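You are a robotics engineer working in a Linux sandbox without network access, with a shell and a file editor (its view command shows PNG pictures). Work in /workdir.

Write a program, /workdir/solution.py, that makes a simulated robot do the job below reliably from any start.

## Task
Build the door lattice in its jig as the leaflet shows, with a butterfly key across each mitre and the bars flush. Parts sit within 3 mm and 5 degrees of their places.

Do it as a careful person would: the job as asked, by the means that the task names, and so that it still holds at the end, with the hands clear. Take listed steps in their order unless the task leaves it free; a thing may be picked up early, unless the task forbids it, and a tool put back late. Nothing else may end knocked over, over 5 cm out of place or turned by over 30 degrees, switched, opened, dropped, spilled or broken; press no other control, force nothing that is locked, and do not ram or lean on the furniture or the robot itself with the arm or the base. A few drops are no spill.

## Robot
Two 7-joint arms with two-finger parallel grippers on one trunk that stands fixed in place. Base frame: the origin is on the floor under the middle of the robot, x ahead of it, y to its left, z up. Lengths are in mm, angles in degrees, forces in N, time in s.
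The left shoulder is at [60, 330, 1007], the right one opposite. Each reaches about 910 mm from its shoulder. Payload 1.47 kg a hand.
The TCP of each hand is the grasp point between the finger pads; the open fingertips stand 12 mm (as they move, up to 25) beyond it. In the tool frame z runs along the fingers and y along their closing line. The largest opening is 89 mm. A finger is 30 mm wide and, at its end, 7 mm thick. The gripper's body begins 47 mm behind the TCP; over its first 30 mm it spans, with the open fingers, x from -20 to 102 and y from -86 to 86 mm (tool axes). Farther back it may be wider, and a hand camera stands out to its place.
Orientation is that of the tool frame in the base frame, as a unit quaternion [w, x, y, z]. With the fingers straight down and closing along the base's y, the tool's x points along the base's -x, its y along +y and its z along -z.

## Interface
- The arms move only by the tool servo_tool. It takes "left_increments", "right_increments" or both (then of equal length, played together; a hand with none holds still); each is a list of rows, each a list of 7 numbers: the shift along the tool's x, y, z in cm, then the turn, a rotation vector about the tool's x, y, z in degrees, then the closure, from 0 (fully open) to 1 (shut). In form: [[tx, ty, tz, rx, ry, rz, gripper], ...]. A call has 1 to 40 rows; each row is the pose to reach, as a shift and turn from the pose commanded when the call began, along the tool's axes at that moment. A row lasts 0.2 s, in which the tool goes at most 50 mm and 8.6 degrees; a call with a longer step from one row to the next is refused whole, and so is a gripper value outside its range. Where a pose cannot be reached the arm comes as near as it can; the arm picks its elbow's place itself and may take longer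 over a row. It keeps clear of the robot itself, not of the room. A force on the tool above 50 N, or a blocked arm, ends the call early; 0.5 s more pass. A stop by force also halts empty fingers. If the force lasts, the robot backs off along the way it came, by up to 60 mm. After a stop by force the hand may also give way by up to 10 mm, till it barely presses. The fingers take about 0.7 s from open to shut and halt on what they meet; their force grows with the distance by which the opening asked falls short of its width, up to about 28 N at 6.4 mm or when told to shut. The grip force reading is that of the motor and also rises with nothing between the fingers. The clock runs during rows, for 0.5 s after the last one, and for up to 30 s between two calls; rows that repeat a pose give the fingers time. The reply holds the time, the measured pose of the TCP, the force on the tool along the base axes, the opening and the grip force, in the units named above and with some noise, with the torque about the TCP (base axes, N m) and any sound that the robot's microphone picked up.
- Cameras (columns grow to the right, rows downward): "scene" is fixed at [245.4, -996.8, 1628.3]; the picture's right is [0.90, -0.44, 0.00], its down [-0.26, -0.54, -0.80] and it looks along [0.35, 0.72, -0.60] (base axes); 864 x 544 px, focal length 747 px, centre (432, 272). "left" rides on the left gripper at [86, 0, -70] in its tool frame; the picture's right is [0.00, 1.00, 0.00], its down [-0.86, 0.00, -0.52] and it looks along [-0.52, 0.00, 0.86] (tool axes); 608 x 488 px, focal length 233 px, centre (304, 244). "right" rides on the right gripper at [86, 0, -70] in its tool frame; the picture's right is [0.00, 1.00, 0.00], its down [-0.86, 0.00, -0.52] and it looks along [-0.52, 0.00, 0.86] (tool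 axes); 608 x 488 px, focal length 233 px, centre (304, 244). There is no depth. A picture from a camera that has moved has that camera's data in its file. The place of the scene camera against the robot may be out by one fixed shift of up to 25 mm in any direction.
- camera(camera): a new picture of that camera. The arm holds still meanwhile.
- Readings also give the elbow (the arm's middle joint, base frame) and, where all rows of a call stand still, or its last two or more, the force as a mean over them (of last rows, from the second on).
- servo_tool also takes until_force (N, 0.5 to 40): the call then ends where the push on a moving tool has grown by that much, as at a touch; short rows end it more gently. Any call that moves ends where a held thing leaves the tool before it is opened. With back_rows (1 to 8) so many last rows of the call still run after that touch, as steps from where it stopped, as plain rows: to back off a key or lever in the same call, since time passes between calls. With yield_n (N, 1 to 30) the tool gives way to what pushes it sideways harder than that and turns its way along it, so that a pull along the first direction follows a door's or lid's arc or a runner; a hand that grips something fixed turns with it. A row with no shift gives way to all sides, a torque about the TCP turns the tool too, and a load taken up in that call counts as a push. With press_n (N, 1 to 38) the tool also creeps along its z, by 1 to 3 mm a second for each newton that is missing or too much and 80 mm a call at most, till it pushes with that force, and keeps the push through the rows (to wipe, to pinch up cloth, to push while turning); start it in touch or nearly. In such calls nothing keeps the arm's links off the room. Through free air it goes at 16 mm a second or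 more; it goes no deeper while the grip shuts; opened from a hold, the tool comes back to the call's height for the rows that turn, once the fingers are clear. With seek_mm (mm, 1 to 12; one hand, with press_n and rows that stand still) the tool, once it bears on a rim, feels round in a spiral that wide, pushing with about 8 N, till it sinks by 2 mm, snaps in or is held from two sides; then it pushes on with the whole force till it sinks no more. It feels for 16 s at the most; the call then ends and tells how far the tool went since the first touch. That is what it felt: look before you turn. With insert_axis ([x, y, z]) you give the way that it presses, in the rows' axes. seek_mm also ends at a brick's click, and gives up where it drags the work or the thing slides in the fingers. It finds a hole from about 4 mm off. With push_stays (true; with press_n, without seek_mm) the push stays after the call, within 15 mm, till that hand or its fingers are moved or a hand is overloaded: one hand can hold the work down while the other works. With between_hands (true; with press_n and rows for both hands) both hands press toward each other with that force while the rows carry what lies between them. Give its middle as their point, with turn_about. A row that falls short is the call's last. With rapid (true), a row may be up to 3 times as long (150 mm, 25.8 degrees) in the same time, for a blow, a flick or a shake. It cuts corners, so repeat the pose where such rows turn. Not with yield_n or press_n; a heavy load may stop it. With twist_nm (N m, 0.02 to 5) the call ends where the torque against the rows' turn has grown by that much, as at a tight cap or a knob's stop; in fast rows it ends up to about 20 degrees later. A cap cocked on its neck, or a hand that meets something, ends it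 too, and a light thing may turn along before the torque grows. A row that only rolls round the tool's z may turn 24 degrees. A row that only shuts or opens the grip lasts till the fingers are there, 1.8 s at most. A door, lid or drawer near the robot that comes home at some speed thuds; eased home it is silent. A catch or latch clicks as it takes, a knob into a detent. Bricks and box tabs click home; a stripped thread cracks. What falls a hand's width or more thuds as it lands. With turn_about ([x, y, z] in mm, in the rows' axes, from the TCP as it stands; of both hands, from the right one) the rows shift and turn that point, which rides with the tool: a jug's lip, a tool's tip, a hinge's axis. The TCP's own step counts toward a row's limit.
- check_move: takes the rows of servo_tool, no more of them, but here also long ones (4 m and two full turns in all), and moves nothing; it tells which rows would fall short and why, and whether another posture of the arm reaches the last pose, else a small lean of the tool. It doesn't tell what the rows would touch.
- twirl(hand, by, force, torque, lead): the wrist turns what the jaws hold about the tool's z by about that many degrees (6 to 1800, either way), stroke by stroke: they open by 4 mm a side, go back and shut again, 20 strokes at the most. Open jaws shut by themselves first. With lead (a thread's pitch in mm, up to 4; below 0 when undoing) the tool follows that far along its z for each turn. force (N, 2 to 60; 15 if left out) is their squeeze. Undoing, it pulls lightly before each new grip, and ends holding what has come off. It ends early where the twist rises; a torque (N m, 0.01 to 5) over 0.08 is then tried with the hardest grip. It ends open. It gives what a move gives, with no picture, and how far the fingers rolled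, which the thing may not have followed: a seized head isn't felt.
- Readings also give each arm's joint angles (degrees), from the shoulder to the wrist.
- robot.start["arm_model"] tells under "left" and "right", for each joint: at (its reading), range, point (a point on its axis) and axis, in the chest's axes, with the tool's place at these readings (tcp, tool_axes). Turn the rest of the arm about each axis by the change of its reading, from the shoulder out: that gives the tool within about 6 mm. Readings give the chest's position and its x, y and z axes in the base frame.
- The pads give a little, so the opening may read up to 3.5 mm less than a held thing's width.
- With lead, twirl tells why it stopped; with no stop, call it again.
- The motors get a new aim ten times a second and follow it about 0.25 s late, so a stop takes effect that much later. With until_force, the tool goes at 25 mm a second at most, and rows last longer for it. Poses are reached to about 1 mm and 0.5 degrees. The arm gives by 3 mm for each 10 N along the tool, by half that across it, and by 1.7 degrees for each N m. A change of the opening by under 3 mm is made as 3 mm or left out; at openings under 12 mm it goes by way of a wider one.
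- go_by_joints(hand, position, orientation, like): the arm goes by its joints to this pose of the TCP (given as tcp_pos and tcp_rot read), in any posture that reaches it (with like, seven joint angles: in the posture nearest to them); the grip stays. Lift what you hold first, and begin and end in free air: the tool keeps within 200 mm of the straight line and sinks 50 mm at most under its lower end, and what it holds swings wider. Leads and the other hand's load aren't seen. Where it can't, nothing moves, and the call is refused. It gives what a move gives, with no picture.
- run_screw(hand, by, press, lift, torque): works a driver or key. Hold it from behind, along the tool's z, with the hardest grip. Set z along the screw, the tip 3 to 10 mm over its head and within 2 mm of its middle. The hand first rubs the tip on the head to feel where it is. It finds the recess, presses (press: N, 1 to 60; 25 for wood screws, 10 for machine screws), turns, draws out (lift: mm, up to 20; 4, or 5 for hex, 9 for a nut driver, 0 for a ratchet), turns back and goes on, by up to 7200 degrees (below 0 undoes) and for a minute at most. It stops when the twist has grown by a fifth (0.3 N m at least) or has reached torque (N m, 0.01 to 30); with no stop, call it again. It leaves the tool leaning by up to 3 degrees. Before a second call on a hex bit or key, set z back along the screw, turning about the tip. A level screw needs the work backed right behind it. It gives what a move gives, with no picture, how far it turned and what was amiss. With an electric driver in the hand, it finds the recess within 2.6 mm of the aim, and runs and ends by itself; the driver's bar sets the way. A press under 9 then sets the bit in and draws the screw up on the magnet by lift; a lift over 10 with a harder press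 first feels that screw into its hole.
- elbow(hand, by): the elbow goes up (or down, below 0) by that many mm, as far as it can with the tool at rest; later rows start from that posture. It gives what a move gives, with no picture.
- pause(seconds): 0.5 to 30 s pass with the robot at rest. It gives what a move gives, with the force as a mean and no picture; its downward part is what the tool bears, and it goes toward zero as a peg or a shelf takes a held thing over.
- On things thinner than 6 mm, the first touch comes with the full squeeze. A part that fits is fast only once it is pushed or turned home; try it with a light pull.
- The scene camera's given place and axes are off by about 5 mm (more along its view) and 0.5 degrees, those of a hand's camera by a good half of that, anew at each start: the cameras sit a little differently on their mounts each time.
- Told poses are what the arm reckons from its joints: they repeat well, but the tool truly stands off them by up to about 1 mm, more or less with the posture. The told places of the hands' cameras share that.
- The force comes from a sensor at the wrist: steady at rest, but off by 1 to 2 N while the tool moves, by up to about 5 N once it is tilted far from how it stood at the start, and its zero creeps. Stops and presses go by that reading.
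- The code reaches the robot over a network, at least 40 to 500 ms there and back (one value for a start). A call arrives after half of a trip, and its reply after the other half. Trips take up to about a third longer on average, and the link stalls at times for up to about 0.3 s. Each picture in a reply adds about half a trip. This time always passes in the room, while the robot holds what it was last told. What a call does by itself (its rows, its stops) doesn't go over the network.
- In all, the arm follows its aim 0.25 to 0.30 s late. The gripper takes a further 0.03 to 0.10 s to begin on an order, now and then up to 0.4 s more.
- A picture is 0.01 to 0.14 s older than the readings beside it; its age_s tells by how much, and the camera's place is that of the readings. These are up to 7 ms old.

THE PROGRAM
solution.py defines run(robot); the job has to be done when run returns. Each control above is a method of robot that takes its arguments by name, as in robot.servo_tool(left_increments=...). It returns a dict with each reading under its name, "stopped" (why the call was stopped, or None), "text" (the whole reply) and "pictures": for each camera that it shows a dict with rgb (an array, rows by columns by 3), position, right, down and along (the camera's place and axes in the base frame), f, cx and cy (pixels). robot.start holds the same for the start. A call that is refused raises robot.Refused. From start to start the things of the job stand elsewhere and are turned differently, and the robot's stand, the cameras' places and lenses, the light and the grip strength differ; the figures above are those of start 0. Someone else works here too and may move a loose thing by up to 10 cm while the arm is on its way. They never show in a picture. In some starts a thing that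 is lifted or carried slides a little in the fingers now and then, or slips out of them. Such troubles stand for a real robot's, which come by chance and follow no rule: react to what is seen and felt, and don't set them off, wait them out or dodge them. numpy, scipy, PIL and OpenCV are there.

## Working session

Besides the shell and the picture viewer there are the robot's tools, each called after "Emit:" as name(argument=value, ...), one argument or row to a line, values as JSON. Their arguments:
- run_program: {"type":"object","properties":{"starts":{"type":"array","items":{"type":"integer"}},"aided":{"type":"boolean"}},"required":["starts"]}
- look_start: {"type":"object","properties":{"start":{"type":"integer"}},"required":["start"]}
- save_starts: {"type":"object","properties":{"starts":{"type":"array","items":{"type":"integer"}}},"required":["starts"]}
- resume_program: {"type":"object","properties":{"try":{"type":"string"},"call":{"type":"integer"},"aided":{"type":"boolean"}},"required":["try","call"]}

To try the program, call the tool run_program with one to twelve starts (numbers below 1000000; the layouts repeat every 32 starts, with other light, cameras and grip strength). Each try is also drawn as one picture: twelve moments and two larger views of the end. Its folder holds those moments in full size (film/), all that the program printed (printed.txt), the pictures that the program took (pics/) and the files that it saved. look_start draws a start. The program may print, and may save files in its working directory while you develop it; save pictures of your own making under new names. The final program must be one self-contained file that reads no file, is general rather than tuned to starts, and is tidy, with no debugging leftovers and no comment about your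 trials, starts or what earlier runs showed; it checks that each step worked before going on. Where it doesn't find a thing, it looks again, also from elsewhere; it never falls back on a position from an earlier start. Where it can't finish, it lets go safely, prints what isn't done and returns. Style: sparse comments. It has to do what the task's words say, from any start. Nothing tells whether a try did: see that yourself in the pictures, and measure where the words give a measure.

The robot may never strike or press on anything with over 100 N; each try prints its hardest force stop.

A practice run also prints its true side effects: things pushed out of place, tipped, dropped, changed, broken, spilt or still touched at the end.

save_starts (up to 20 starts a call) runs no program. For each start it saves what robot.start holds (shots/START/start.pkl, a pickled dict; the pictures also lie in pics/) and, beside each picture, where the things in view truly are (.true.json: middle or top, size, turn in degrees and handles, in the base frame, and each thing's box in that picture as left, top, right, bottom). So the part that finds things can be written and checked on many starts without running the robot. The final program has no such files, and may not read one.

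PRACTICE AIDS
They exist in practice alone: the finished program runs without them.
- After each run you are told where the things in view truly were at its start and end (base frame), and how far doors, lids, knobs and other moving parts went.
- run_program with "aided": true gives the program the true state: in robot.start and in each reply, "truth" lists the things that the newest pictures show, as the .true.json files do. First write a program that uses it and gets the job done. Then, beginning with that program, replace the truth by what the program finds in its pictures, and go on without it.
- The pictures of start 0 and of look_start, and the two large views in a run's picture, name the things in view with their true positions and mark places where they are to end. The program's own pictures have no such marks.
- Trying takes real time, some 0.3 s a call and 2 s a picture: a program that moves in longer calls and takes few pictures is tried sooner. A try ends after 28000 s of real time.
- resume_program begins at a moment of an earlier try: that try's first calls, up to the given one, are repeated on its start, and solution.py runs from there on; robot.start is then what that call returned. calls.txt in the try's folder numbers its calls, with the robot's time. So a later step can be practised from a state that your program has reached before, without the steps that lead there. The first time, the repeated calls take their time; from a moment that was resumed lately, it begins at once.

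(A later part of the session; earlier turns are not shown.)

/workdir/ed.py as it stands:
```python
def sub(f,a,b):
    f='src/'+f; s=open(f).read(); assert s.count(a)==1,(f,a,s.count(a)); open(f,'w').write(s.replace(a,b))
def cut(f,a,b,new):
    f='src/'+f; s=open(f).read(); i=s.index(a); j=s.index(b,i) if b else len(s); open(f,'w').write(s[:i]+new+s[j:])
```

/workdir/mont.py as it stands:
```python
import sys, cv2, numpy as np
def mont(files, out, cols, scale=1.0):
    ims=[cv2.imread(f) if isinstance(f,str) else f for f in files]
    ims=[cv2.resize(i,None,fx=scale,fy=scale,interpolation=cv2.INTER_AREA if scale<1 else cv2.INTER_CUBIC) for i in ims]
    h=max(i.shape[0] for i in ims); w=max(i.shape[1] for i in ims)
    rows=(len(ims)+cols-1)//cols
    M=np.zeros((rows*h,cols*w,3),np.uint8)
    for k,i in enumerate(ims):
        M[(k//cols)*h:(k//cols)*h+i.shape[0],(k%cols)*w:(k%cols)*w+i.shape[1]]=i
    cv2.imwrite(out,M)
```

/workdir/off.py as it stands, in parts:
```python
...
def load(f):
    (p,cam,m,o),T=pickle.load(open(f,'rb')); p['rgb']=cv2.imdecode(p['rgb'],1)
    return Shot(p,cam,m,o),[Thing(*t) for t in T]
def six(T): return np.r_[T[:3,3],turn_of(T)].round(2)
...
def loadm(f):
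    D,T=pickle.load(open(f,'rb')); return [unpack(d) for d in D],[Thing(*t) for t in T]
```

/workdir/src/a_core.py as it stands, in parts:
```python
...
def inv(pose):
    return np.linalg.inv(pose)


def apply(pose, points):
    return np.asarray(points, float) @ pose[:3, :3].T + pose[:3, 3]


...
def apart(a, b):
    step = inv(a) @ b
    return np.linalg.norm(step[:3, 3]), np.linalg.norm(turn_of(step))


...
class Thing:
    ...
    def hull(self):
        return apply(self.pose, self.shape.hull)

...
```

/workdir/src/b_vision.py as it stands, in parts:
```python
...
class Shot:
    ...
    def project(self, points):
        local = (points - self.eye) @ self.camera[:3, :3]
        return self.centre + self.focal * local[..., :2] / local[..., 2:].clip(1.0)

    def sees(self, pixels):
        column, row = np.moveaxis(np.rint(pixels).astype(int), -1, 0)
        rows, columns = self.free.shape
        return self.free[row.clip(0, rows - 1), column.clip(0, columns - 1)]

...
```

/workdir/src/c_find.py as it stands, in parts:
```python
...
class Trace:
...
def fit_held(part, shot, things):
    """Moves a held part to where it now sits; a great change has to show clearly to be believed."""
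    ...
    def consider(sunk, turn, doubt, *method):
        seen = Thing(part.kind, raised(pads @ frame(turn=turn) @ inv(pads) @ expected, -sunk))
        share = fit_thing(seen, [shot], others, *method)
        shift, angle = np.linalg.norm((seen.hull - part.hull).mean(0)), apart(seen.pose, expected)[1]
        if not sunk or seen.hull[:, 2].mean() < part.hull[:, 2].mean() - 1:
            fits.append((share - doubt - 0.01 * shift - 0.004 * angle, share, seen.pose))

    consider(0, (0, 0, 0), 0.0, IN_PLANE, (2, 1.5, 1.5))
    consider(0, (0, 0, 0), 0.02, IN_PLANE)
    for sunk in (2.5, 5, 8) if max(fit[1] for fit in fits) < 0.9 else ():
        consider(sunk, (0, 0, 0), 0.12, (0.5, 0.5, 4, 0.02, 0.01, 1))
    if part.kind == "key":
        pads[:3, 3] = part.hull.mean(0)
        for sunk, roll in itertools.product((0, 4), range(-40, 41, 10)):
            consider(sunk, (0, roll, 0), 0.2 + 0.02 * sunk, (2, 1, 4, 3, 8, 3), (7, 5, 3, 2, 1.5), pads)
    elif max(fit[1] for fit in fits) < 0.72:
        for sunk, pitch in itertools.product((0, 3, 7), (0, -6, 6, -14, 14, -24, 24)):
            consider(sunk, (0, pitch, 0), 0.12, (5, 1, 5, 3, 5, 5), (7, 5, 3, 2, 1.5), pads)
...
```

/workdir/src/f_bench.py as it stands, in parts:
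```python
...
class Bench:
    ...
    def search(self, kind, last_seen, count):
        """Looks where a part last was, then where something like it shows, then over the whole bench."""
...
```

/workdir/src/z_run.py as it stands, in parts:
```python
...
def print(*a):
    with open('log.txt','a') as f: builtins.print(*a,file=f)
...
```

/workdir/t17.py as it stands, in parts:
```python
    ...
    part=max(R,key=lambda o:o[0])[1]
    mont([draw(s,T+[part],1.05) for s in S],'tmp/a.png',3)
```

Emit:
run_program(
  starts=[80,81,82,83,84,85,86,87,88,89,90,91],
)

```text
start 80: the program ran to its end; ended at 807 s after 527 calls; force stops 0; side effects: none; picture: runs/029_start80/film.png
truly, at the start (base frame, mm): 
truly, at the end (base frame, mm):

start 81: the program ran to its end; ended at 948 s after 567 calls; force stops 0; side effects: none; picture: runs/029_start81/film.png
truly, at the start (base frame, mm): 
truly, at the end (base frame, mm):

start 82: the program ran to its end; ended at 884 s after 602 calls; force stops 0; side effects: none; picture: runs/029_start82/film.png
truly, at the start (base frame, mm): 
truly, at the end (base frame, mm): mitred side middle [721.0, 139.0, 759.0], turned -180.0 degrees; butterfly key middle [612.0, 139.0, 770.0], turned 45.0 degrees; mitred side middle [612.0, 30.0, 759.0], turned -90.0 degrees; butterfly key middle [612.0, -79.0, 770.0], turned -44.0 degrees; mitred side middle [830.0, 30.0, 759.0], turned 90.0 degrees; butterfly key middle [830.0, -79.0, 770.0], turned -135.0 degrees; mitred side middle [721.0, -79.0, 759.0], turned 0.0 degrees; butterfly key middle [830.0, 139.0, 770.0], turned -45.0 degrees; lattice bar middle [787.0, 30.0, 761.0], turned -90.0 degrees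; lattice bar middle [695.0, 30.0, 761.0], turned 90.0 degrees; lattice bar middle [747.0, 30.0, 761.0], turned -90.0 degrees; lattice bar middle [655.0, 30.0, 761.0], turned 90.0 degrees; lattice bar middle [722.0, -36.0, 761.0], turned 0.0 degrees; lattice bar middle [721.0, 56.0, 761.0], turned 0.0 degrees; lattice bar middle [721.0, 4.0, 761.0], turned 0.0 degrees; lattice bar middle [721.0, 96.0, 761.0], turned 0.0 degrees

start 83: the program ran to its end; ended at 752 s after 519 calls; force stops 0; side effects: none; picture: runs/029_start83/film.png
truly, at the start (base frame, mm): 
truly, at the end (base frame, mm): mitred side middle [671.0, 89.0, 759.0], turned 180.0 degrees; butterfly key middle [562.0, 89.0, 770.0], turned -135.0 degrees; mitred side middle [671.0, -129.0, 759.0], turned 0.0 degrees; butterfly key middle [561.0, -129.0, 770.0], turned -45.0 degrees; mitred side middle [780.0, -20.0, 759.0], turned 90.0 degrees; butterfly key middle [780.0, 89.0, 770.0], turned 135.0 degrees; mitred side middle [562.0, -20.0, 759.0], turned -90.0 degrees; butterfly key middle [780.0, -129.0, 770.0], turned -135.0 degrees; lattice bar middle [737.0, -20.0, 761.0], turned 90.0 degrees; lattice bar middle [605.0, -20.0, 761.0], turned 90.0 degrees; lattice bar middle [645.0, -20.0, 761.0], turned 90.0 degrees; lattice bar middle [697.0, -20.0, 761.0], turned 90.0 degrees; lattice bar middle [671.0, 46.0, 761.0], turned 0.0 degrees; lattice bar middle [671.0, 6.0, 761.0], turned 0.0 degrees; lattice bar middle [671.0, -46.0, 761.0], turned 0.0 degrees; lattice bar middle [671.0, -86.0, 761.0], turned 0.0 degrees

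start 84: the program ran to its end; ended at 802 s after 532 calls; force stops 0; side effects: none; picture: runs/029_start84/film.png
truly, at the start (base frame, mm): 
truly, at the end (base frame, mm): mitred side middle [721.0, 189.0, 759.0], turned 180.0 degrees; butterfly key middle [830.0, 189.0, 770.0], turned -45.0 degrees; mitred side middle [612.0, 79.0, 759.0], turned -90.0 degrees; butterfly key middle [830.0, -30.0, 770.0], turned 45.0 degrees; mitred side middle [830.0, 80.0, 759.0], turned 90.0 degrees; butterfly key middle [612.0, -30.0, 770.0], turned -45.0 degrees; mitred side middle [721.0, -29.0, 759.0], turned 0.0 degrees; butterfly key middle [612.0, 189.0, 770.0], turned 45.0 degrees; lattice bar middle [747.0, 79.0, 761.0], turned -90.0 degrees; lattice bar middle [695.0, 79.0, 761.0], turned 90.0 degrees; lattice bar middle [787.0, 80.0, 761.0], turned 90.0 degrees; lattice bar middle [655.0, 79.0, 761.0], turned 90.0 degrees; lattice bar middle [721.0, 145.0, 761.0], turned 0.0 degrees; lattice bar middle [721.0, 105.0, 761.0], turned 0.0 degrees; lattice bar middle [722.0, 14.0, 761.0], turned 0.0 degrees; lattice bar middle [721.0, 53.0, 761.0], turned 0.0 degrees

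start 85: the program ran to its end; ended at 839 s after 491 calls; force stops 0; side effects: none; picture: runs/029_start85/film.png
truly, at the start (base frame, mm): 
truly, at the end (base frame, mm): mitred side middle [671.0, 89.0, 759.0], turned 180.0 degrees; butterfly key middle [780.0, -129.0, 770.0], turned 45.0 degrees; mitred side middle [671.0, -129.0, 759.0], turned 0.0 degrees; butterfly key middle [780.0, 89.0, 770.0], turned 135.0 degrees; mitred side middle [780.0, -20.0, 759.0], turned 90.0 degrees; butterfly key middle [562.0, -129.0, 770.0], turned 135.0 degrees; mitred side middle [562.0, -20.0, 759.0], turned -90.0 degrees; butterfly key middle [562.0, 89.0, 770.0], turned 45.0 degrees; lattice bar middle [605.0, -20.0, 761.0], turned 90.0 degrees; lattice bar middle [645.0, -20.0, 761.0], turned 90.0 degrees; lattice bar middle [697.0, -20.0, 761.0], turned 90.0 degrees; lattice bar middle [737.0, -20.0, 761.0], turned 90.0 degrees; lattice bar middle [671.0, 47.0, 761.0], turned 0.0 degrees; lattice bar middle [671.0, 6.0, 761.0], turned 0.0 degrees; lattice bar middle [672.0, -46.0, 761.0], turned 0.0 degrees; lattice bar middle [671.0, -86.0, 761.0], turned 0.0 degrees

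start 86: the program ran to its end; ended at 741 s after 517 calls; force stops 0; side effects: none; picture: runs/029_start86/film.png
truly, at the start (base frame, mm): 
truly, at the end (base frame, mm): mitred side middle [671.0, -29.0, 759.0], turned 0.0 degrees; butterfly key middle [780.0, -30.0, 770.0], turned -135.0 degrees; mitred side middle [562.0, 80.0, 759.0], turned -90.0 degrees; mitred side middle [780.0, 79.0, 759.0], turned 90.0 degrees; butterfly key middle [780.0, 188.0, 770.0], turned 135.0 degrees; mitred side middle [671.0, 189.0, 759.0], turned 180.0 degrees; butterfly key middle [562.0, -29.0, 770.0], turned 135.0 degrees; lattice bar middle [737.0, 80.0, 761.0], turned -90.0 degrees; lattice bar middle [697.0, 80.0, 761.0], turned -90.0 degrees; lattice bar middle [605.0, 80.0, 761.0], turned 90.0 degrees; lattice bar middle [645.0, 80.0, 761.0], turned 90.0 degrees; lattice bar middle [671.0, 146.0, 761.0], turned 0.0 degrees; lattice bar middle [671.0, 14.0, 761.0], turned 0.0 degrees; lattice bar middle [671.0, 54.0, 761.0], turned 0.0 degrees; lattice bar middle [671.0, 106.0, 761.0], turned 0.0 degrees; red door board middle [551.0, 720.0, 767.0], turned -90.0 degrees

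start 87: the program ran to its end; ended at 1069 s after 672 calls; force stops 0; side effects: none; picture: runs/029_start87/film.png
truly, at the start (base frame, mm): 
truly, at the end (base frame, mm): mitred side middle [562.0, 80.0, 759.0], turned -90.0 degrees; butterfly key middle [562.0, -29.0, 770.0], turned -45.0 degrees; mitred side middle [780.0, 80.0, 759.0], turned 90.0 degrees; butterfly key middle [780.0, -29.0, 770.0], turned -136.0 degrees; mitred side middle [671.0, 189.0, 759.0], turned 180.0 degrees; butterfly key middle [562.0, 189.0, 770.0], turned 45.0 degrees; mitred side middle [671.0, -29.0, 759.0], turned 0.0 degrees; butterfly key middle [780.0, 188.0, 770.0], turned -45.0 degrees; lattice bar middle [697.0, 80.0, 761.0], turned -90.0 degrees; lattice bar middle [737.0, 80.0, 761.0], turned 90.0 degrees; lattice bar middle [605.0, 80.0, 761.0], turned 90.0 degrees; lattice bar middle [645.0, 80.0, 761.0], turned 90.0 degrees; lattice bar middle [671.0, 146.0, 761.0], turned 0.0 degrees; lattice bar middle [671.0, 14.0, 761.0], turned 0.0 degrees; lattice bar middle [671.0, 54.0, 761.0], turned 0.0 degrees; lattice bar middle [671.0, 106.0, 761.0], turned 0.0 degrees

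start 88: the program ran to its end; ended at 741 s after 549 calls; force stops 0; side effects: none; picture: runs/029_start88/film.png
truly, at the start (base frame, mm): 
truly, at the end (base frame, mm): mitred side middle [830.0, -20.0, 759.0], turned 90.0 degrees; butterfly key middle [612.0, 89.0, 770.0], turned -135.0 degrees; mitred side middle [721.0, -129.0, 759.0], turned 0.0 degrees; butterfly key middle [612.0, -129.0, 770.0], turned -44.0 degrees; mitred side middle [612.0, -20.0, 759.0], turned -90.0 degrees; butterfly key middle [830.0, 89.0, 770.0], turned -45.0 degrees; mitred side middle [721.0, 89.0, 759.0], turned -180.0 degrees; butterfly key middle [830.0, -129.0, 770.0], turned -135.0 degrees; lattice bar middle [787.0, -20.0, 761.0], turned 90.0 degrees; lattice bar middle [747.0, -20.0, 761.0], turned 90.0 degrees; lattice bar middle [655.0, -20.0, 761.0], turned 90.0 degrees; lattice bar middle [695.0, -20.0, 761.0], turned 90.0 degrees; lattice bar middle [722.0, 47.0, 761.0], turned 0.0 degrees; lattice bar middle [721.0, 7.0, 761.0], turned 0.0 degrees; lattice bar middle [722.0, -46.0, 761.0], turned 0.0 degrees; lattice bar middle [722.0, -86.0, 761.0], turned 0.0 degrees

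start 89: the program ran to its end; ended at 717 s after 498 calls; force stops 0; side effects: none; picture: runs/029_start89/film.png
truly, at the start (base frame, mm): 
truly, at the end (base frame, mm): mitred side middle [730.0, 80.0, 759.0], turned 90.0 degrees; butterfly key middle [512.0, -29.0, 770.0], turned 135.0 degrees; mitred side middle [621.0, -29.0, 759.0], turned 0.0 degrees; butterfly key middle [730.0, 189.0, 770.0], turned -45.0 degrees; mitred side middle [512.0, 80.0, 759.0], turned -90.0 degrees; butterfly key middle [730.0, -29.0, 770.0], turned 45.0 degrees; mitred side middle [621.0, 189.0, 759.0], turned 180.0 degrees; butterfly key middle [512.0, 189.0, 770.0], turned 45.0 degrees; lattice bar middle [687.0, 80.0, 761.0], turned -90.0 degrees; lattice bar middle [555.0, 80.0, 761.0], turned 90.0 degrees; lattice bar middle [595.0, 80.0, 761.0], turned 90.0 degrees; lattice bar middle [647.0, 80.0, 761.0], turned 90.0 degrees; lattice bar middle [621.0, 14.0, 761.0], turned 0.0 degrees; lattice bar middle [621.0, 54.0, 761.0], turned 0.0 degrees; lattice bar middle [621.0, 106.0, 761.0], turned 0.0 degrees; lattice bar middle [621.0, 146.0, 761.0], turned 0.0 degrees

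start 90: the program ran to its end; ended at 896 s after 546 calls; force stops 0; side effects: none; picture: runs/029_start90/film.png
truly, at the start (base frame, mm): 
truly, at the end (base frame, mm): mitred side middle [830.0, -21.0, 759.0], turned 90.0 degrees; butterfly key middle [612.0, 89.0, 770.0], turned 45.0 degrees; mitred side middle [612.0, -20.0, 759.0], turned -90.0 degrees; butterfly key middle [611.0, -129.0, 770.0], turned -45.0 degrees; mitred side middle [721.0, 89.0, 759.0], turned 180.0 degrees; butterfly key middle [830.0, -129.0, 770.0], turned -135.0 degrees; mitred side middle [721.0, -129.0, 759.0], turned 0.0 degrees; butterfly key middle [830.0, 88.0, 770.0], turned -44.0 degrees; lattice bar middle [654.0, -20.0, 761.0], turned -90.0 degrees; lattice bar middle [787.0, -20.0, 761.0], turned -90.0 degrees; lattice bar middle [694.0, -20.0, 761.0], turned 90.0 degrees; lattice bar middle [746.0, -20.0, 761.0], turned 90.0 degrees; lattice bar middle [720.0, 46.0, 761.0], turned 0.0 degrees; lattice bar middle [721.0, 6.0, 761.0], turned 0.0 degrees; lattice bar middle [721.0, -46.0, 761.0], turned 0.0 degrees; lattice bar middle [720.0, -87.0, 761.0], turned 0.0 degrees

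start 91: the program ran to its end; ended at 818 s after 545 calls; force stops 0; side effects: none; picture: runs/029_start91/film.png
truly, at the start (base frame, mm): 
truly, at the end (base frame, mm): mitred side middle [730.0, 30.0, 759.0], turned 90.0 degrees; butterfly key middle [731.0, 139.0, 770.0], turned 135.0 degrees; mitred side middle [512.0, 30.0, 759.0], turned -90.0 degrees; butterfly key middle [730.0, -79.0, 770.0], turned -135.0 degrees; mitred side middle [621.0, 139.0, 759.0], turned -180.0 degrees; butterfly key middle [512.0, 139.0, 770.0], turned 44.0 degrees; mitred side middle [621.0, -79.0, 759.0], turned 0.0 degrees; butterfly key middle [512.0, -80.0, 770.0], turned -45.0 degrees; lattice bar middle [647.0, 30.0, 761.0], turned 90.0 degrees; lattice bar middle [688.0, 30.0, 761.0], turned 90.0 degrees; lattice bar middle [556.0, 30.0, 761.0], turned -90.0 degrees; lattice bar middle [596.0, 30.0, 761.0], turned 90.0 degrees; lattice bar middle [621.0, 56.0, 761.0], turned 0.0 degrees; lattice bar middle [621.0, 96.0, 761.0], turned 0.0 degrees; lattice bar middle [621.0, 4.0, 761.0], turned 0.0 degrees; lattice bar middle [622.0, -36.0, 761.0], turned 0.0 degrees
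```

```bash
cd /workdir && cat > sum.sh <<'EOF'
for d in runs/$1_start*; do echo "-- $d: $(tail -2 $d/log.txt | tr '\n' ' ' | cut -c1-150) worst $(grep FINAL $d/log.txt | tail -16 | sed 's/.*\[//; s/\]//' | awk '{if($1>a)a=$1; if($2>b)b=$2} END{print a,b}')"; grep -E "TROUBLE|WIDE|refused|UNWIND|STOP|SOUND|drag|pressed|anyhow|gone|INJECT" $d/log.txt | cut -c1-${2:-120} | head -${3:-14}; done
EOF
sh sum.sh 029
```

```text
-- runs/029_start80: The lattice is built. END 527 806.9  worst 1.21 0.78
402   WIDE 0.93 [-0.45  0.15 -1.39  0.    0.    0.05]
-- runs/029_start81: The lattice is built. END 567 947.6  worst 1.08 0.69
150 STOP stopped (left hand): the held thing left the tool; the commanded pose is now the measured one
150 TROUBLE the rail slipped out of the fingers
163 anyhow rail 1.0 [677.04 165.6  750.83  -0.35  -0.27  95.57]
365   WIDE 0.93 [-0.36  0.29 -1.79 -0.    0.    0.11]
384   WIDE 0.95 [-0.13 -0.12 -2.29  0.    0.   -0.09]
410   WIDE 0.97 [-0.12  0.19 -3.12 -0.   -0.   -0.13]
434   WIDE 1.0 [ 0.15 -0.23 -3.48 -0.   -0.   -0.09]
-- runs/029_start82: The lattice is built. END 602 884.3  worst 1.11 0.87
374   WIDE 1.0 [ 0.34  0.01 -1.16 -0.   -0.   -0.01]
472   WIDE 1.0 [ 0.85  0.07  0.86  0.01 -2.52  0.1 ]
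568 gone key [ 614.07  135.3   762.2     0.52    0.28 -134.29] [0.7  0.57 0.5 ]
568 anyhow key 1.0 [613.08 137.73 766.07 -19.89 -13.97  44.  ]
-- runs/029_start83: The lattice is built. END 519 751.7  worst 1.32 1.2
246 pressed -3.540421348478162
294   WIDE 0.95 [ 0.1   0.35 -0.81  3.64 -0.16  0.03]
-- runs/029_start84: The lattice is built. END 532 802.0  worst 1.02 0.6
344   WIDE 0.95 [ 0.57 -0.2  -1.04 -0.    0.    0.07]
488   WIDE 1.0 [ 1.72 -0.06  0.62  0.06 -1.3  -0.17]
-- runs/029_start85: The lattice is built. END 491 838.3  worst 1.42 0.51
310   WIDE 1.0 [-0.28 -0.25 -1.1   0.   -0.    0.02]
-- runs/029_start86: The lattice is built. END 517 741.2  worst 1.4 0.97
-- runs/029_start87: The lattice is built. END 672 1068.7  worst 1.38 0.77
120 STOP stopped (left hand): the held thing left the tool; the commanded pose is now the measured one
120 TROUBLE the rail slipped out of the fingers
134 anyhow rail 0.9 [637.19 314.98 772.04  -2.54 173.54 -21.25]
175 STOP stopped (left hand): the held thing left the tool; the commanded pose is now the measured one
175 TROUBLE the rail slipped out of the fingers
187 gone rail [637.21 315.23 772.04  -2.66 173.53 -21.25] [0.   0.11 0.  ]
187 anyhow rail 0.8 [638.5  105.46 767.17 -54.91 -88.    87.91]
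187 anyhow rail 0.98 [ 640.62  316.09  762.19   15.53 -179.13    0.09]
211   WIDE 0.99 [-1.04 -0.99  0.27  0.14 -0.14 -0.21]
249   WIDE 0.92 [-0.07 -0.25 -1.92  0.    0.   -0.  ]
391   WIDE 0.91 [ 0.39  0.75 -1.81  3.52  0.26  0.54]
484   WIDE 0.93 [ 0.35  0.07 -1.4  -0.   -0.    0.02]
508   WIDE 1.0 [ 0.54 -0.08 -2.79 -0.   -0.    0.23]
553   WIDE 0.96 [-0.4  -0.57 -1.37  0.   -0.   -0.13]
-- runs/029_start88: The lattice is built. END 549 741.1  worst 1.33 0.99
95 TROUBLE the rail isn't where it was
265 pressed -2.8214237768523844
-- runs/029_start89: The lattice is built. END 498 716.6  worst 1.72 1.19
198   WIDE 1.0 [-0.19  0.3  -1.14  2.41 -0.61 -0.38]
243   WIDE 0.98 [-0.49 -0.28 -0.95  2.84 -0.45 -0.52]
306   WIDE 0.97 [ 0.66 -0.36 -1.62  0.   -0.    0.03]
-- runs/029_start90: The lattice is built. END 546 896.2  worst 1.4 0.38
242 TROUBLE the key isn't where it was
318   WIDE 1.0 [ 0.02 -0.05 -0.99  1.91  0.38 -0.09]
-- runs/029_start91: The lattice is built. END 545 817.6  worst 0.9 0.57
242 pressed -2.165209664433405
```

```bash
cd /workdir && ls runs/029_start80/film | tail -5; awk '$1>=440' runs/029_start82/log.txt | grep -vE "shot$|seen" | cut -c1-170 | grep -vE "FINAL.*(rail|bar)" | head -80
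```

```text
07_348s.png
08_480s.png
09_625s.png
10_694s.png
11_807s.png
mount 7 [-1.57 -1.26 -2.55  0.05 -0.07  0.09 -2.15  5.02  6.58  0.13] rms [0.92 0.76 1.19 0.95 1.59 0.31]
mount 7 [-2.7   3.31 -7.34  0.12 -0.24 -0.25 -0.16  0.35  0.47  0.06] rms [0.65 0.58 0.75 1.51 1.25 0.27]
447 held 1.0 slip [-0.04 -0.32  0.   -0.   -0.   -0.14] w 8.0
452 held 0.97 slip [ 0.   -0.06 -0.   -0.   -0.    0.28] w 8.0
454 held 1.0 slip [-1.28 -0.   -0.    0.    0.   -0.01] w 8.0
456    caught 19.22 [-0.07  0.48] [-0.5 -0.1  0.5]
458    caught 9.92 [-0.37 -0.62] [-0.5  0.   0.8]
460   insert 9.62 [-0.45 -0.29  9.65 -0.14 -0.34  0.21] [-1.5 -0.8  1. ]
462 held 1.0 slip [ 0.34  0.01 -0.    0.   -0.    0.01] w 8.0
464    caught 19.65 [1.38 0.46] [-0.2 -0.3  0.3]
466    caught 13.05 [-1.02 -0.04] [-0.6  0.1 -0.1]
468    caught 11.95 [-0.92 -0.44] [-1.7 -0.2 -0.7]
470   insert 11.45 [-1.05  0.13 11.43 -0.2   0.21 -0.02] [-5.1 -1.4  1.4]
472 held 0.2 slip [ 0.85  0.07  0.86  0.01 -2.52  0.1 ] w 8.0
472   WIDE 1.0 [ 0.85  0.07  0.86  0.01 -2.52  0.1 ]
474    caught 16.52 [-0.23  0.26] [-5.8 -0.7  0.3]
476    caught 14.32 [-0.03  0.06] [-0.2  0.   0.1]
478    caught 10.72 [-0.73 -0.14] [-0.6  0.1 -0.2]
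480   insert 7.72 [-0.74  0.12  7.71 -0.06  0.18 -0.03] [-4.1 -1.3  1.4]
482 held 1.0 slip [ 1.46  0.08  0.    0.    0.   -0.07] w 8.0
484    caught 11.98 [0.55 0.13] [-0.2 -0.1 -0.1]
486    caught 2.08 [0.55 0.13] [-2.3 -2.3  6.7]
488   insert 1.78 [ 1.49  0.5   1.79  0.25 -0.06  0.12] [-1.8 -2.7 10.1]
489   open 8.0 12.2 [-0.1 -0.1  0. ]
493 measured 0.96
493 OFFSETS 0.87 0.69 [-0.06  0.67  0.36  0.46  0.18  0.11]
493 ##### upper bar 2
493 == upper bar right (array([-12. ,   0. ,   6.8]), 0, 20, 8, array([0., 0., 0.])) 16.6 2.7 [ 746.16 -323.37  744.41   -0.     -0.      0.06] [720.96  55.36 751.45   0.
504 held 1.0 slip [ 0.2  -0.56 -0.    0.   -0.    0.26] w 8.0
507 held 0.98 slip [ 0.    0.14  0.    0.    0.   -0.04] w 8.0
509 held 0.98 slip [ 0.05  0.13  0.   -0.    0.   -0.07] w 8.0
511    caught -0.39 [-0.04 -0.  ] [-1.4 -1.   3.8]
511   insert -0.39 [-0.01 -0.02 -0.38 -0.07 -0.05  0.25] [-1.4 -1.   3.8]
512   open 8.0 12.5 [-0.3 -0.2 -0.2]
516 measured 0.98
516 OFFSETS 0.68 0.19 [-0.36  0.36 -0.17  0.9  -0.17  0.13]
516 ##### upper bar 3
516 == upper bar right (array([-12. ,   0. ,   6.8]), 0, 20, 8, array([0., 0., 0.])) 21 1.8 [ 746.   -355.62  744.4     0.     -0.      0.07] [721.     3.36 751.45   0.  
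525 held 1.0 slip [ 0.31 -0.47  0.    0.    0.    0.09] w 8.0
528 held 0.96 slip [-0.01  0.08 -0.   -0.   -0.   -0.  ] w 8.0
530 held 1.0 slip [ 0.02  0.1  -0.   -0.   -0.   -0.03] w 8.0
532    caught -0.73 [0.63 0.12] [0.3 0.  1.9]
532   insert -0.73 [ 0.72  0.26 -0.71  0.24 -0.15 -0.09] [0.3 0.  1.9]
533   open 8.0 12.5 [-0.2 -0.1 -0.2]
537 measured 0.96
537 OFFSETS 0.63 0.08 [ 0.13  0.61  0.    0.97  0.01 -0.  ]
537 ##### upper bar 4
537 == upper bar right (array([-12. ,   0. ,   6.8]), 0, 20, 8, array([0., 0., 0.])) 21 1.6 [ 746.16 -291.48  744.41    0.      0.      0.03] [721.03 -36.64 751.45   0.  
546 held 1.0 slip [ 0.31 -0.49  0.    0.    0.    0.09] w 8.0
548 held 1.0 slip [ 0.19  0.09 -0.   -0.   -0.   -0.  ] w 8.0
550 held 1.0 slip [ 0.01  0.13 -0.   -0.   -0.   -0.05] w 8.0
552    caught -0.78 [0.43 0.28] [-1.9 -0.9  3.7]
552   insert -0.78 [ 0.52  0.31 -0.76  0.04 -0.15  0.05] [-1.9 -0.9  3.7]
553   open 8.0 12.5 [-0.5  0.1  0. ]
557 measured 0.99
557 OFFSETS 0.62 0.1 [ 0.31  0.41 -0.13  0.34 -0.12  0.07]
557 ##### review
568 inspect [720.98  29.36 754.45]
568 FINAL far left key 0.99 [ 0.56 -0.29]
568 FINAL far right key 0.9 [0.3  0.26]
568 FINAL near left key 0.41 [3.9  0.85]
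568 FINAL near right key 0.96 [0.65 0.22]
568 gone key [ 614.07  135.3   762.2     0.52    0.28 -134.29] [0.7  0.57 0.5 ]
568 anyhow key 1.0 [613.08 137.73 766.07 -19.89 -13.97  44.  ]
568 ##### near left key
568 OFFSETS 6.28 8.89 [  0.45  -1.22   4.62 -23.13  -5.15  -0.39]
568 == key right (array([-14.5,   0. ,   9.5]), 0, 20, 15.6, array([0., 0., 0.])) 20.2 7.9 [613.08 137.73 766.07 -19.89 -13.97  44.  ] [611.9  138.28 761.45   0.     0.  
577 held 1.0 slip [-0.34 -0.02  0.02 -0.01  0.04 -0.1 ] w 16.0
579 held 0.95 slip [ 0.17  0.28  0.    0.   -0.   -0.03] w 16.0
581 held 0.9 slip [-0.28  0.09 -0.    0.    0.   -0.23] w 16.0
583    caught -0.04 [0.44 0.46] [-0.3 -0.2  0.3]
583   insert -0.04 [ 0.58 -0.05 -0.05 -0.06  0.08 -0.18] [-0.3 -0.2  0.3]
584   open 16.0 20.9 [-0.2 -0.1 -0.3]
588 measured 1.0
588 OFFSETS 0.74 0.25 [ 0.63 -0.33  0.12 -0.01 -0.54 -0.12]
588 ##### review
598 inspect [720.98  29.36 754.45]
598 FINAL far left key 0.97 [ 0.51 -0.27]
598 FINAL far right key 0.9 [0.31 0.26]
598 FINAL near right key 0.96 [0.71 0.09]
```

View /workdir/runs/029_start80/film.png

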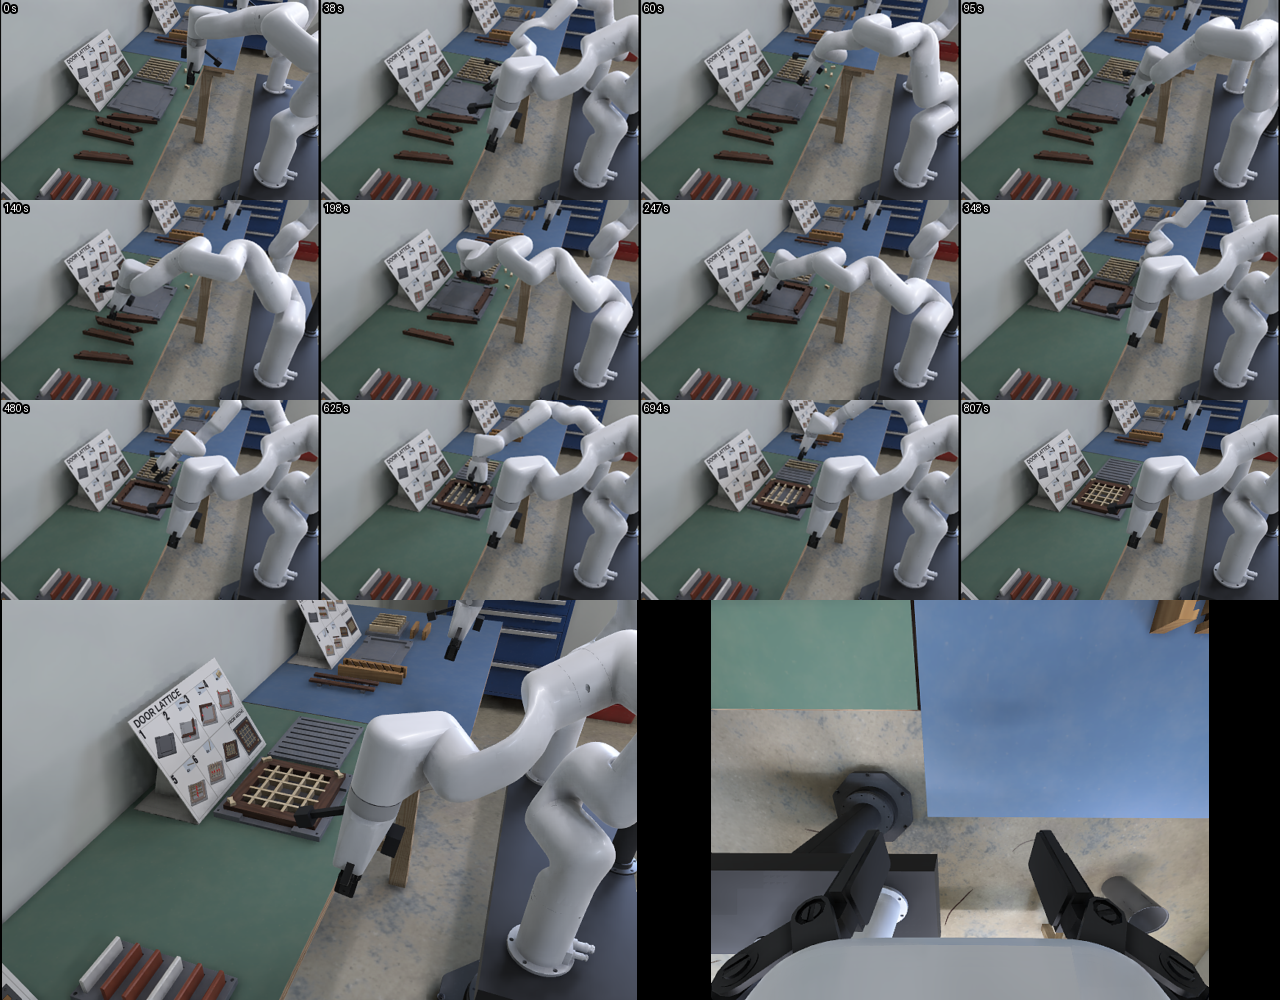

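```bash
cd /workdir && cat > t18.py <<'EOF'
from off import *
r,n,x,y,lo,hi=sys.argv[1:]; P=np.array([float(x),float(y),770.]); ims=[]
for f in sorted(glob.glob(f'runs/{r}_start{n}/[sm]0*.pkl'),key=lambda f:f[-8:]):
    c=int(f[-8:-4])
    if not int(lo)<=c<=int(hi): continue
    S,T=loadm(f) if f[-9]=='m' else (lambda a:([a[0]],a[1]))(load(f))
    for s in S[-1:]:
        c0=s.project(P)
        if not s.sees(c0): continue
        hh=30*s.focal/((P-s.eye)@s.camera[:3,2]); x0,y0=(c0-hh).astype(int).clip(0); im=cv2.resize(s.image[y0:y0+int(2*hh),x0:x0+int(2*hh),::-1].astype(np.uint8),(200,200),interpolation=cv2.INTER_CUBIC); cv2.putText(im,str(c),(3,20),0,.7,(0,255,255),2); ims.append(im)
mont(ims,'tmp/a.png',8)
EOF
OMP_NUM_THREADS=1 python t18.py 029 82 612 139 290 570; grep -E "==|####" runs/029_start82/log.txt | awk '$1>280 && $1<500' | cut -c1-200
```

```text
288 ##### near right key
288 == key right (array([ 0. , -7. ,  9.5]), 90, 20, 27.7, array([0., 0., 0.])) 40.7 3.1 [ 575.69 -272.18  739.46   -0.     -0.   -150.48] [612.06 -79.72 761.45   0.     0.   -44.96] None
312 ##### review
322 ##### lower bar 1
322 == lower bar right (array([ 0. , -2. , 10.3]), 90, 45, 42.9, array([0., 0., 0.])) 45.3 8.9 [ 745.93 -163.49  744.41   -0.      0.      0.03] [786.98  29.41 751.45   0.     0.   -89.96] None
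353 ##### lower bar 2
353 == lower bar left (array([-6.5,  0. ,  6.8]), 0, 30, 8, array([0., 0., 0.])) 21 4.7 [541.58 -41.75 739.45   0.     0.   -80.32] [746.98  29.38 751.45   0.     0.   -89.96] None
381 ##### lower bar 3
381 == lower bar right (array([-12. ,   0. ,   6.8]), 0, 20, 8, array([0., 0., 0.])) 21 2.7 [ 745.78 -195.49  744.42    0.     -0.      0.07] [694.98  29.34 751.45   0.     0.    90.04] None
407 ##### lower bar 4
407 == lower bar right (array([-12. ,   0. ,   6.8]), 0, 20, 8, array([0., 0., 0.])) 16.6 2.3 [ 745.85 -259.44  744.38   -0.      0.      0.02] [654.98  29.31 751.45   0.     0.    90.04] None
428 ##### review
437 ##### upper bar 1
437 == upper bar right (array([-6.5,  0. ,  6.8]), 0, 30, 8, array([0., 0., 0.])) 16.6 3.3 [ 745.87 -387.46  744.44    0.     -0.      0.09] [720.93  95.36 751.45   0.     0.     0.04] None
493 ##### upper bar 2
493 == upper bar right (array([-12. ,   0. ,   6.8]), 0, 20, 8, array([0., 0., 0.])) 16.6 2.7 [ 746.16 -323.37  744.41   -0.     -0.      0.06] [720.96  55.36 751.45   0.     0.     0.04] None
```

View /workdir/tmp/a.png

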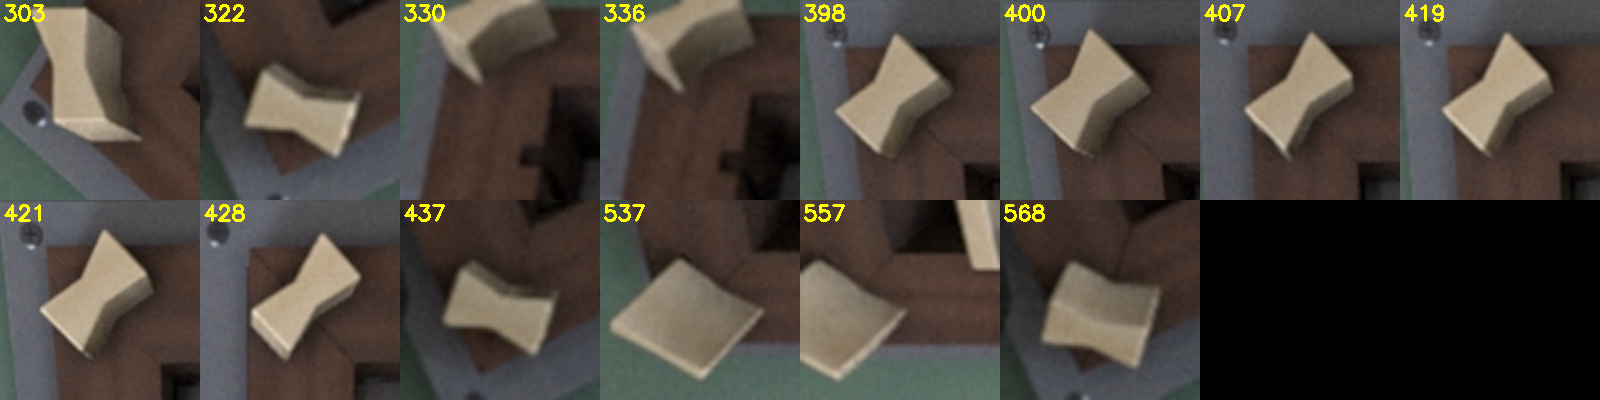

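```bash
cd /workdir && cat > ins.py <<'EOF'
import sys,glob,re,collections
C=collections.defaultdict(list)
for r in sys.argv[1:]:
  for f in sorted(glob.glob(f'runs/{r}_start*/log.txt')):
    cur=None
    for l in open(f):
        w=l.split()
        if len(w)<2: continue
        if w[1]=='#####': name=' '.join(w[2:])
        if w[1]=='==':
            m=re.search(r'(left|right) \(array\(.*?\), (-?\d+), (-?\d+), (?:np.float64\()?([\d.]+)',l); cur=dict(f=f[5:-8],n=w[0],name=name,g=f'{m[1][0]}{float(m[4]):.0f}/{m[3]}',c=[],a=0,off='')
        if cur and w[1]=='caught': cur['c'].append(float(w[2]))
        if cur and w[1]=='insert': cur['a']+=1; cur['off']=re.search(r'\[.*?\]',l)[0]
        if cur and w[1]=='open' and cur['a']: C[re.sub(r'^(near|far|left|right) | (left|right)| \d','',cur['name']).replace('left ','').replace('right ','')].append(cur); cur=None
for k,v in C.items():
    print(k,len(v),'catches',sorted(collections.Counter(sum(c>1.3 for c in e['c']) for e in v).items()),'attempts',sorted(collections.Counter(e['a'] for e in v).items()))
    for e in v:
        if e['a']>1: print('    ',e['f'],e['n'],e['name'],e['g'],[round(c) for c in e['c']],e['off'])
EOF
python ins.py 029
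```

```text
rail 48 catches [(0, 44), (1, 3), (2, 1)] attempts [(1, 48)]
key 49 catches [(0, 33), (1, 16)] attempts [(1, 49)]
lower bar 48 catches [(0, 43), (1, 4), (2, 1)] attempts [(1, 48)]
upper bar 48 catches [(0, 37), (1, 7), (2, 1), (3, 1), (4, 1), (10, 1)] attempts [(1, 45), (2, 1), (3, 1), (4, 1)]
     029_start81 452 upper bar 1 r8/20 [15, 8, 7, 6, -1] [ 0.22 -0.08 -1.27 -0.11 -0.5   0.39]
     029_start82 437 upper bar 1 r8/30 [19, 10, 20, 13, 12, 17, 14, 11, 12, 2] [ 1.49  0.5   1.79  0.25 -0.06  0.12]
     029_start84 461 upper bar 3 r8/20 [11, 15, 3] [ 0.03 -0.38  2.66 -0.07 -0.64 -0.17]
```

```bash
cd /workdir && cat > sl.py <<'EOF'
import sys,glob,re,collections,numpy as np
for r in sys.argv[1:]:
  for f in sorted(glob.glob(f'runs/{r}_start*/log.txt')):
    cur=None
    for l in open(f):
        w=l.split()
        if len(w)<2: continue
        if w[1]=='#####': name=' '.join(w[2:])
        if w[1]=='==':
            m=re.search(r'(left|right) \(array\(.*?\), (-?\d+), (-?\d+), (?:np.float64\()?([\d.]+)',l); cur=dict(f=f[5:-8],n=w[0],name=name,g=f'{m[1][0]}{float(m[4]):.0f}/{m[2]}/{m[3]}',c=[],h=[])
        if cur and w[1]=='held' and not cur['c']: cur['h'].append(np.array(re.search(r'\[(.*?)\]',l)[1].split(),float)[:3])
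        if cur and w[1]=='caught': cur['c'].append(float(w[2]))
        if cur and w[1]=='open':
            if 'upper' in name and (len(cur['c'])>1 or np.abs(cur['h'])[:,[0,2]].max()>.7): print(cur['f'],cur['n'],name,cur['g'],[(round(float(h[0]),1),round(float(h[2]),1)) for h in cur['h']],[round(c,1) for c in cur['c']])
            cur=None
EOF
python sl.py 029 022 020
```

```text
029_start80 423 upper bar 1 r8/180/30 [(0.3, 0.0), (-0.1, -0.0), (-0.0, -0.0)] [6.8, -0.5]
029_start81 452 upper bar 1 r8/180/20 [(0.2, 0.0), (-0.1, 0.0), (2.2, -0.0)] [14.9, 8.1, 6.6, 6.1, -0.9]
029_start82 437 upper bar 1 r8/0/30 [(-0.0, 0.0), (0.0, -0.0), (-1.3, -0.0)] [19.2, 9.9, 19.6, 13.1, 11.9, 16.5, 14.3, 10.7, 12.0, 2.1]
029_start84 412 upper bar 1 r8/180/30 [(-0.3, -0.0), (0.2, -0.0), (-0.3, -0.0)] [16.2, 6.6, -0.6]
029_start84 461 upper bar 3 r8/0/20 [(-0.3, 0.0), (-0.6, -0.0), (-0.1, -0.0)] [11.2, 14.6, 2.7]
029_start88 447 upper bar 1 r8/0/20 [(-0.4, 0.0), (0.2, 0.0), (0.0, 0.0)] [5.7, 0.2]
029_start89 393 upper bar 1 r8/0/20 [(-0.2, 0.0), (-0.0, 0.0), (0.0, -0.0)] [17.1, 0.4]
029_start91 431 upper bar 1 r8/0/20 [(-0.5, -0.0), (0.1, 0.0), (0.1, 0.0)] [16.7, -0.0]
029_start91 457 upper bar 2 r8/0/20 [(-0.1, 0.0), (0.1, -0.0), (0.0, -0.0)] [7.9, 0.2]
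029_start91 481 upper bar 3 r8/0/20 [(-0.1, -0.0), (0.1, 0.0), (-0.0, 0.0)] [6.5, -0.6]
029_start91 506 upper bar 4 r8/0/20 [(-0.4, 0.0), (0.1, -0.0), (-0.0, -0.0)] [17.1, 0.3]
022_start0 531 upper bar 1 r8/0/40 [(0.7, 0.0), (-0.0, 0.0), (0.1, 0.0)] [7.4, -0.2]
022_start0 561 upper bar 2 r8/0/40 [(0.2, 0.0), (-1.3, -0.0), (0.1, 0.0)] [18.4, 14.5, 5.9]
022_start1 386 upper bar 1 r8/0/20 [(-0.2, -0.0), (0.1, 0.0), (-0.0, 0.0)] [8.2, -0.1]
022_start1 431 upper bar 3 r8/0/20 [(-0.2, 0.0), (0.0, 0.0), (0.0, 0.0)] [8.2, 0.5]
022_start10 385 upper bar 1 r8/0/30 [(0.1, 0.0), (0.1, -0.0), (0.0, -0.0)] [7.8, 0.1]
022_start16 406 upper bar 1 r8/0/30 [(0.3, -0.0), (-0.2, 0.0), (0.1, 0.0)] [6.7, -1.2]
022_start2 396 upper bar 1 r8/0/30 [(-0.0, 0.0), (0.0, 0.0), (-0.0, 0.0)] [15.5, 6.6, -0.9]
022_start2 448 upper bar 3 r8/180/20 [(0.2, -0.0), (-0.0, 0.0), (0.0, 0.0)] [7.5, -0.7]
022_start22 413 upper bar 1 r8/0/30 [(-0.6, 0.0), (0.2, -0.0), (-0.0, 0.0)] [6.8, -1.0]
022_start8 559 upper bar 2 r8/0/20 [(-0.3, 0.0), (0.2, -0.0), (0.0, 0.0)] [7.1, 0.2]
022_start8 582 upper bar 3 r8/0/20 [(-0.3, 0.0), (-0.5, -0.0), (0.0, 0.0)] [18.5, 8.9, 1.1]
022_start8 608 upper bar 4 r8/0/20 [(0.5, -0.0), (-2.8, -0.0), (-0.1, 0.0)] [10.3, -2.5]
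020_start1 793 upper bar 1 r8/180/20 [(0.4, 0.0), (-0.1, 0.0), (-0.0, 0.0)] [7.1, -0.4]
020_start13 415 upper bar 1 r8/0/30 [(-0.1, -0.0), (0.0, -0.0), (0.1, -0.0)] [16.1, -0.2]
020_start13 442 upper bar 2 r8/0/30 [(0.0, 0.0), (0.1, 0.0), (0.0, 0.0)] [7.8, -0.1]
020_start15 375 upper bar 1 r8/0/20 [(-0.3, 0.0), (0.1, -0.0), (0.0, 0.0)] [7.5, -0.6]
```

```bash
cd /workdir && cat > tmp/e.py <<'EOF'
from ed import *
sub('c_find.py','''        shift, angle = np.linalg.norm((seen.hull - part.hull).mean(0)), apart(seen.pose, expected)[1]
        if not sunk or seen.hull[:, 2].mean() < part.hull[:, 2].mean() - 1:
            fits.append((share - doubt - 0.01 * shift - 0.004 * angle, share, seen.pose))
''','''        shift, angle = (seen.hull - part.hull).mean(0), apart(seen.pose, expected)[1]
        if not sunk or shift[2] < -1:
            doubt += np.linalg.norm(shift * (0.03, 0.03, 0.01)) + 0.004 * angle
            fits.append((share - doubt, share, seen.pose))
''')
sub('c_find.py','''    for sunk in (2.5, 5, 8) if''','''    if part.kind != "key":
        consider(1.5, (0, 0, 0), 0.01, (0.02, 0.5, 4, 0.02, 0.01, 1))
    for sunk in (2.5, 5, 8) if''')
EOF
PYTHONPATH=. python tmp/e.py; cat > t19.py <<'EOF'
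from off import *
import re
for d in sys.argv[1:]:
    for l in open(f'runs/{d}/log.txt'):
        w=l.split()
        if len(w)>2 and w[1]=='==': kind=' '.join(w[2:4]) if w[3]=='bar' else w[2]; k=0
        if len(w)>2 and w[1]=='held':
            old=np.array(re.search(r'\[(.*?)\]',l)[1].split(),float); s,T=load(f'runs/{d}/s{int(w[0]):04d}.pkl'); k+=1
            p=min([t for t in T if t.kind==kind and not t.settled],key=lambda t:np.linalg.norm((t.hull.mean(0)-apply(s.tool,(0,0,20)))*(1,1,3))); e=p.pose
            sh=fit_held(p,s,T); new=six(inv(e)@p.pose)
            if np.abs(new-old).max()>.3: print(d,w[0],kind,k,old,'->',new,round(sh,2),p.note[0])
EOF
(OMP_NUM_THREADS=1 python t19.py 029_start81 029_start82 029_start84 029_start91 029_start86 & OMP_NUM_THREADS=1 python t19.py 022_start0 022_start8 029_start87 029_start80; wait) | cut -c1-190
```

```text
022_start0 102 rail 2 [-0.15  0.01 -0.   -0.    0.   -0.02] -> [-0.   -0.02 -3.19 -0.   -0.   -0.01] 0.98 2
022_start0 280 key 2 [ 0.63  0.07  0.   -0.   -0.    0.24] -> [ 0.68  1.51  0.16 -1.47 -0.76  4.91] 0.96 8
022_start0 288 key 4 [-0.06  0.33  0.    0.   -0.    0.08] -> [ 1.05 -0.21  2.37 -1.19 -1.57  1.72] 0.91 6
022_start0 459 lower bar 1 [ 0.27  0.08 -0.   -0.   -0.   -0.06] -> [-0.37  0.06 -1.34 -0.   -0.   -0.08] 0.93 2
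022_start0 520 lower bar 6 [ 0.06  0.01  0.   -0.    0.    0.09] -> [-1.7  -0.06  0.35 -0.14  4.08  0.05] 0.94 5
022_start0 575 upper bar 2 [-1.27 -0.04 -0.   -0.    0.    0.11] -> [ 0.   -0.02 -2.14 -0.    0.    0.11] 0.99 2
022_start8 99 rail 2 [-0.04 -0.06 -0.   -0.    0.   -0.04] -> [ 0.31 -0.09 -1.54 -0.   -0.    0.01] 0.98 3
022_start8 220 key 2 [-0.07 -0.88 -0.    0.    0.   -0.06] -> [ 0.19 -1.93  0.17 -8.77  0.32 -0.71] 1.0 10
022_start8 241 key 1 [-0.53  0.29 -0.   -0.    0.    0.79] -> [ 0.01 -1.21 -5.47  4.63  0.12  0.14] 0.93 13
022_start8 245 key 2 [-0.1  -1.34 -0.   -0.    0.   -0.23] -> [ 0.25  3.03 -0.07 15.09 -0.25 -0.17] 0.98 4
022_start8 247 key 3 [-0.26 -0.12  0.   -0.   -0.   -0.08] -> [ 0.13  5.67  1.71 21.61 -0.76 -0.2 ] 0.98 3
022_start8 325 key 4 [-0.62 -0.8  -0.    0.   -0.    0.03] -> [ 0.1   2.98  3.14 32.34  0.18 -0.26] 0.73 5
022_start8 333 key 5 [-0.08 -0.06 -0.    0.   -0.    0.17] -> [ 0.11  2.84  2.63 27.37  0.63  0.07] 0.64 5
022_start8 341 key 6 [ 0.19 -0.07 -0.   -0.   -0.    0.14] -> [  0.11  -3.97   3.49 -15.93  -0.04   0.2 ] 0.96 8
022_start8 349 key 7 [ 0.94  0.76  0.01  0.    0.   -0.03] -> [ -0.08  -2.75   1.89 -12.4   -0.03  -0.47] 1.0 10
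022_start8 360 key 8 [ 0.28  0.63 -0.   -0.    0.   -0.23] -> [-0.09 -0.93  1.85 21.47 -1.22 -2.13] 0.51 6
022_start8 485 lower bar 2 [ 0.72 -0.55  0.    0.   -0.   -0.14] -> [ 0.   -0.47 -2.25  0.   -0.   -0.06] 0.83 2
022_start8 618 upper bar 1 [ 0.52 -0.37 -0.    0.   -0.    0.2 ] -> [-5.24 -0.42 -2.71 -0.29  4.03  0.22] 0.98 15
022_start8 629 upper bar 4 [-1.91 -0.18 -0.01 -0.   -0.    0.04] -> [ 0.01 -0.07 -5.06 -0.    0.    0.01] 0.98 2
029_start87 484 lower bar 3 [ 0.35  0.07 -1.4  -0.   -0.    0.02] -> [-0.03  0.05 -0.   -0.    0.    0.02] 0.79 0
029_start80 265 key 1 [-0.5  -0.27 -0.   -0.    0.    0.18] -> [-0.14  0.21 -0.47  2.5  -0.73  0.42] 0.98 8
029_start81 434 lower bar 2 [ 0.15 -0.23 -3.48 -0.   -0.   -0.09] -> [-0.   -0.22 -3.89 -0.   -0.   -0.09] 1.0 2
029_start81 479 upper bar 4 [-1.53  0.08 -0.    0.   -0.   -0.26] -> [ 0.    0.09 -1.86  0.   -0.   -0.25] 1.0 2
029_start82 155 rail 3 [-0.25 -0.02 -0.   -0.    0.   -0.04] -> [-0.    0.13 -2.38  0.   -0.   -0.04] 0.9 2
029_start82 336 lower bar 1 [-0.76 -0.4   0.   -0.    0.    0.11] -> [-0.   -0.43 -1.16 -0.    0.    0.11] 0.97 2
029_start82 372 lower bar 2 [-0.37  0.09  0.   -0.    0.    0.01] -> [-0.    0.07 -1.04 -0.   -0.    0.03] 1.0 2
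029_start84 488 upper bar 5 [ 1.72 -0.06  0.62  0.06 -1.3  -0.17] -> [ 1.32 -0.08 -0.21  0.04 -3.32 -0.16] 1.0 6
```

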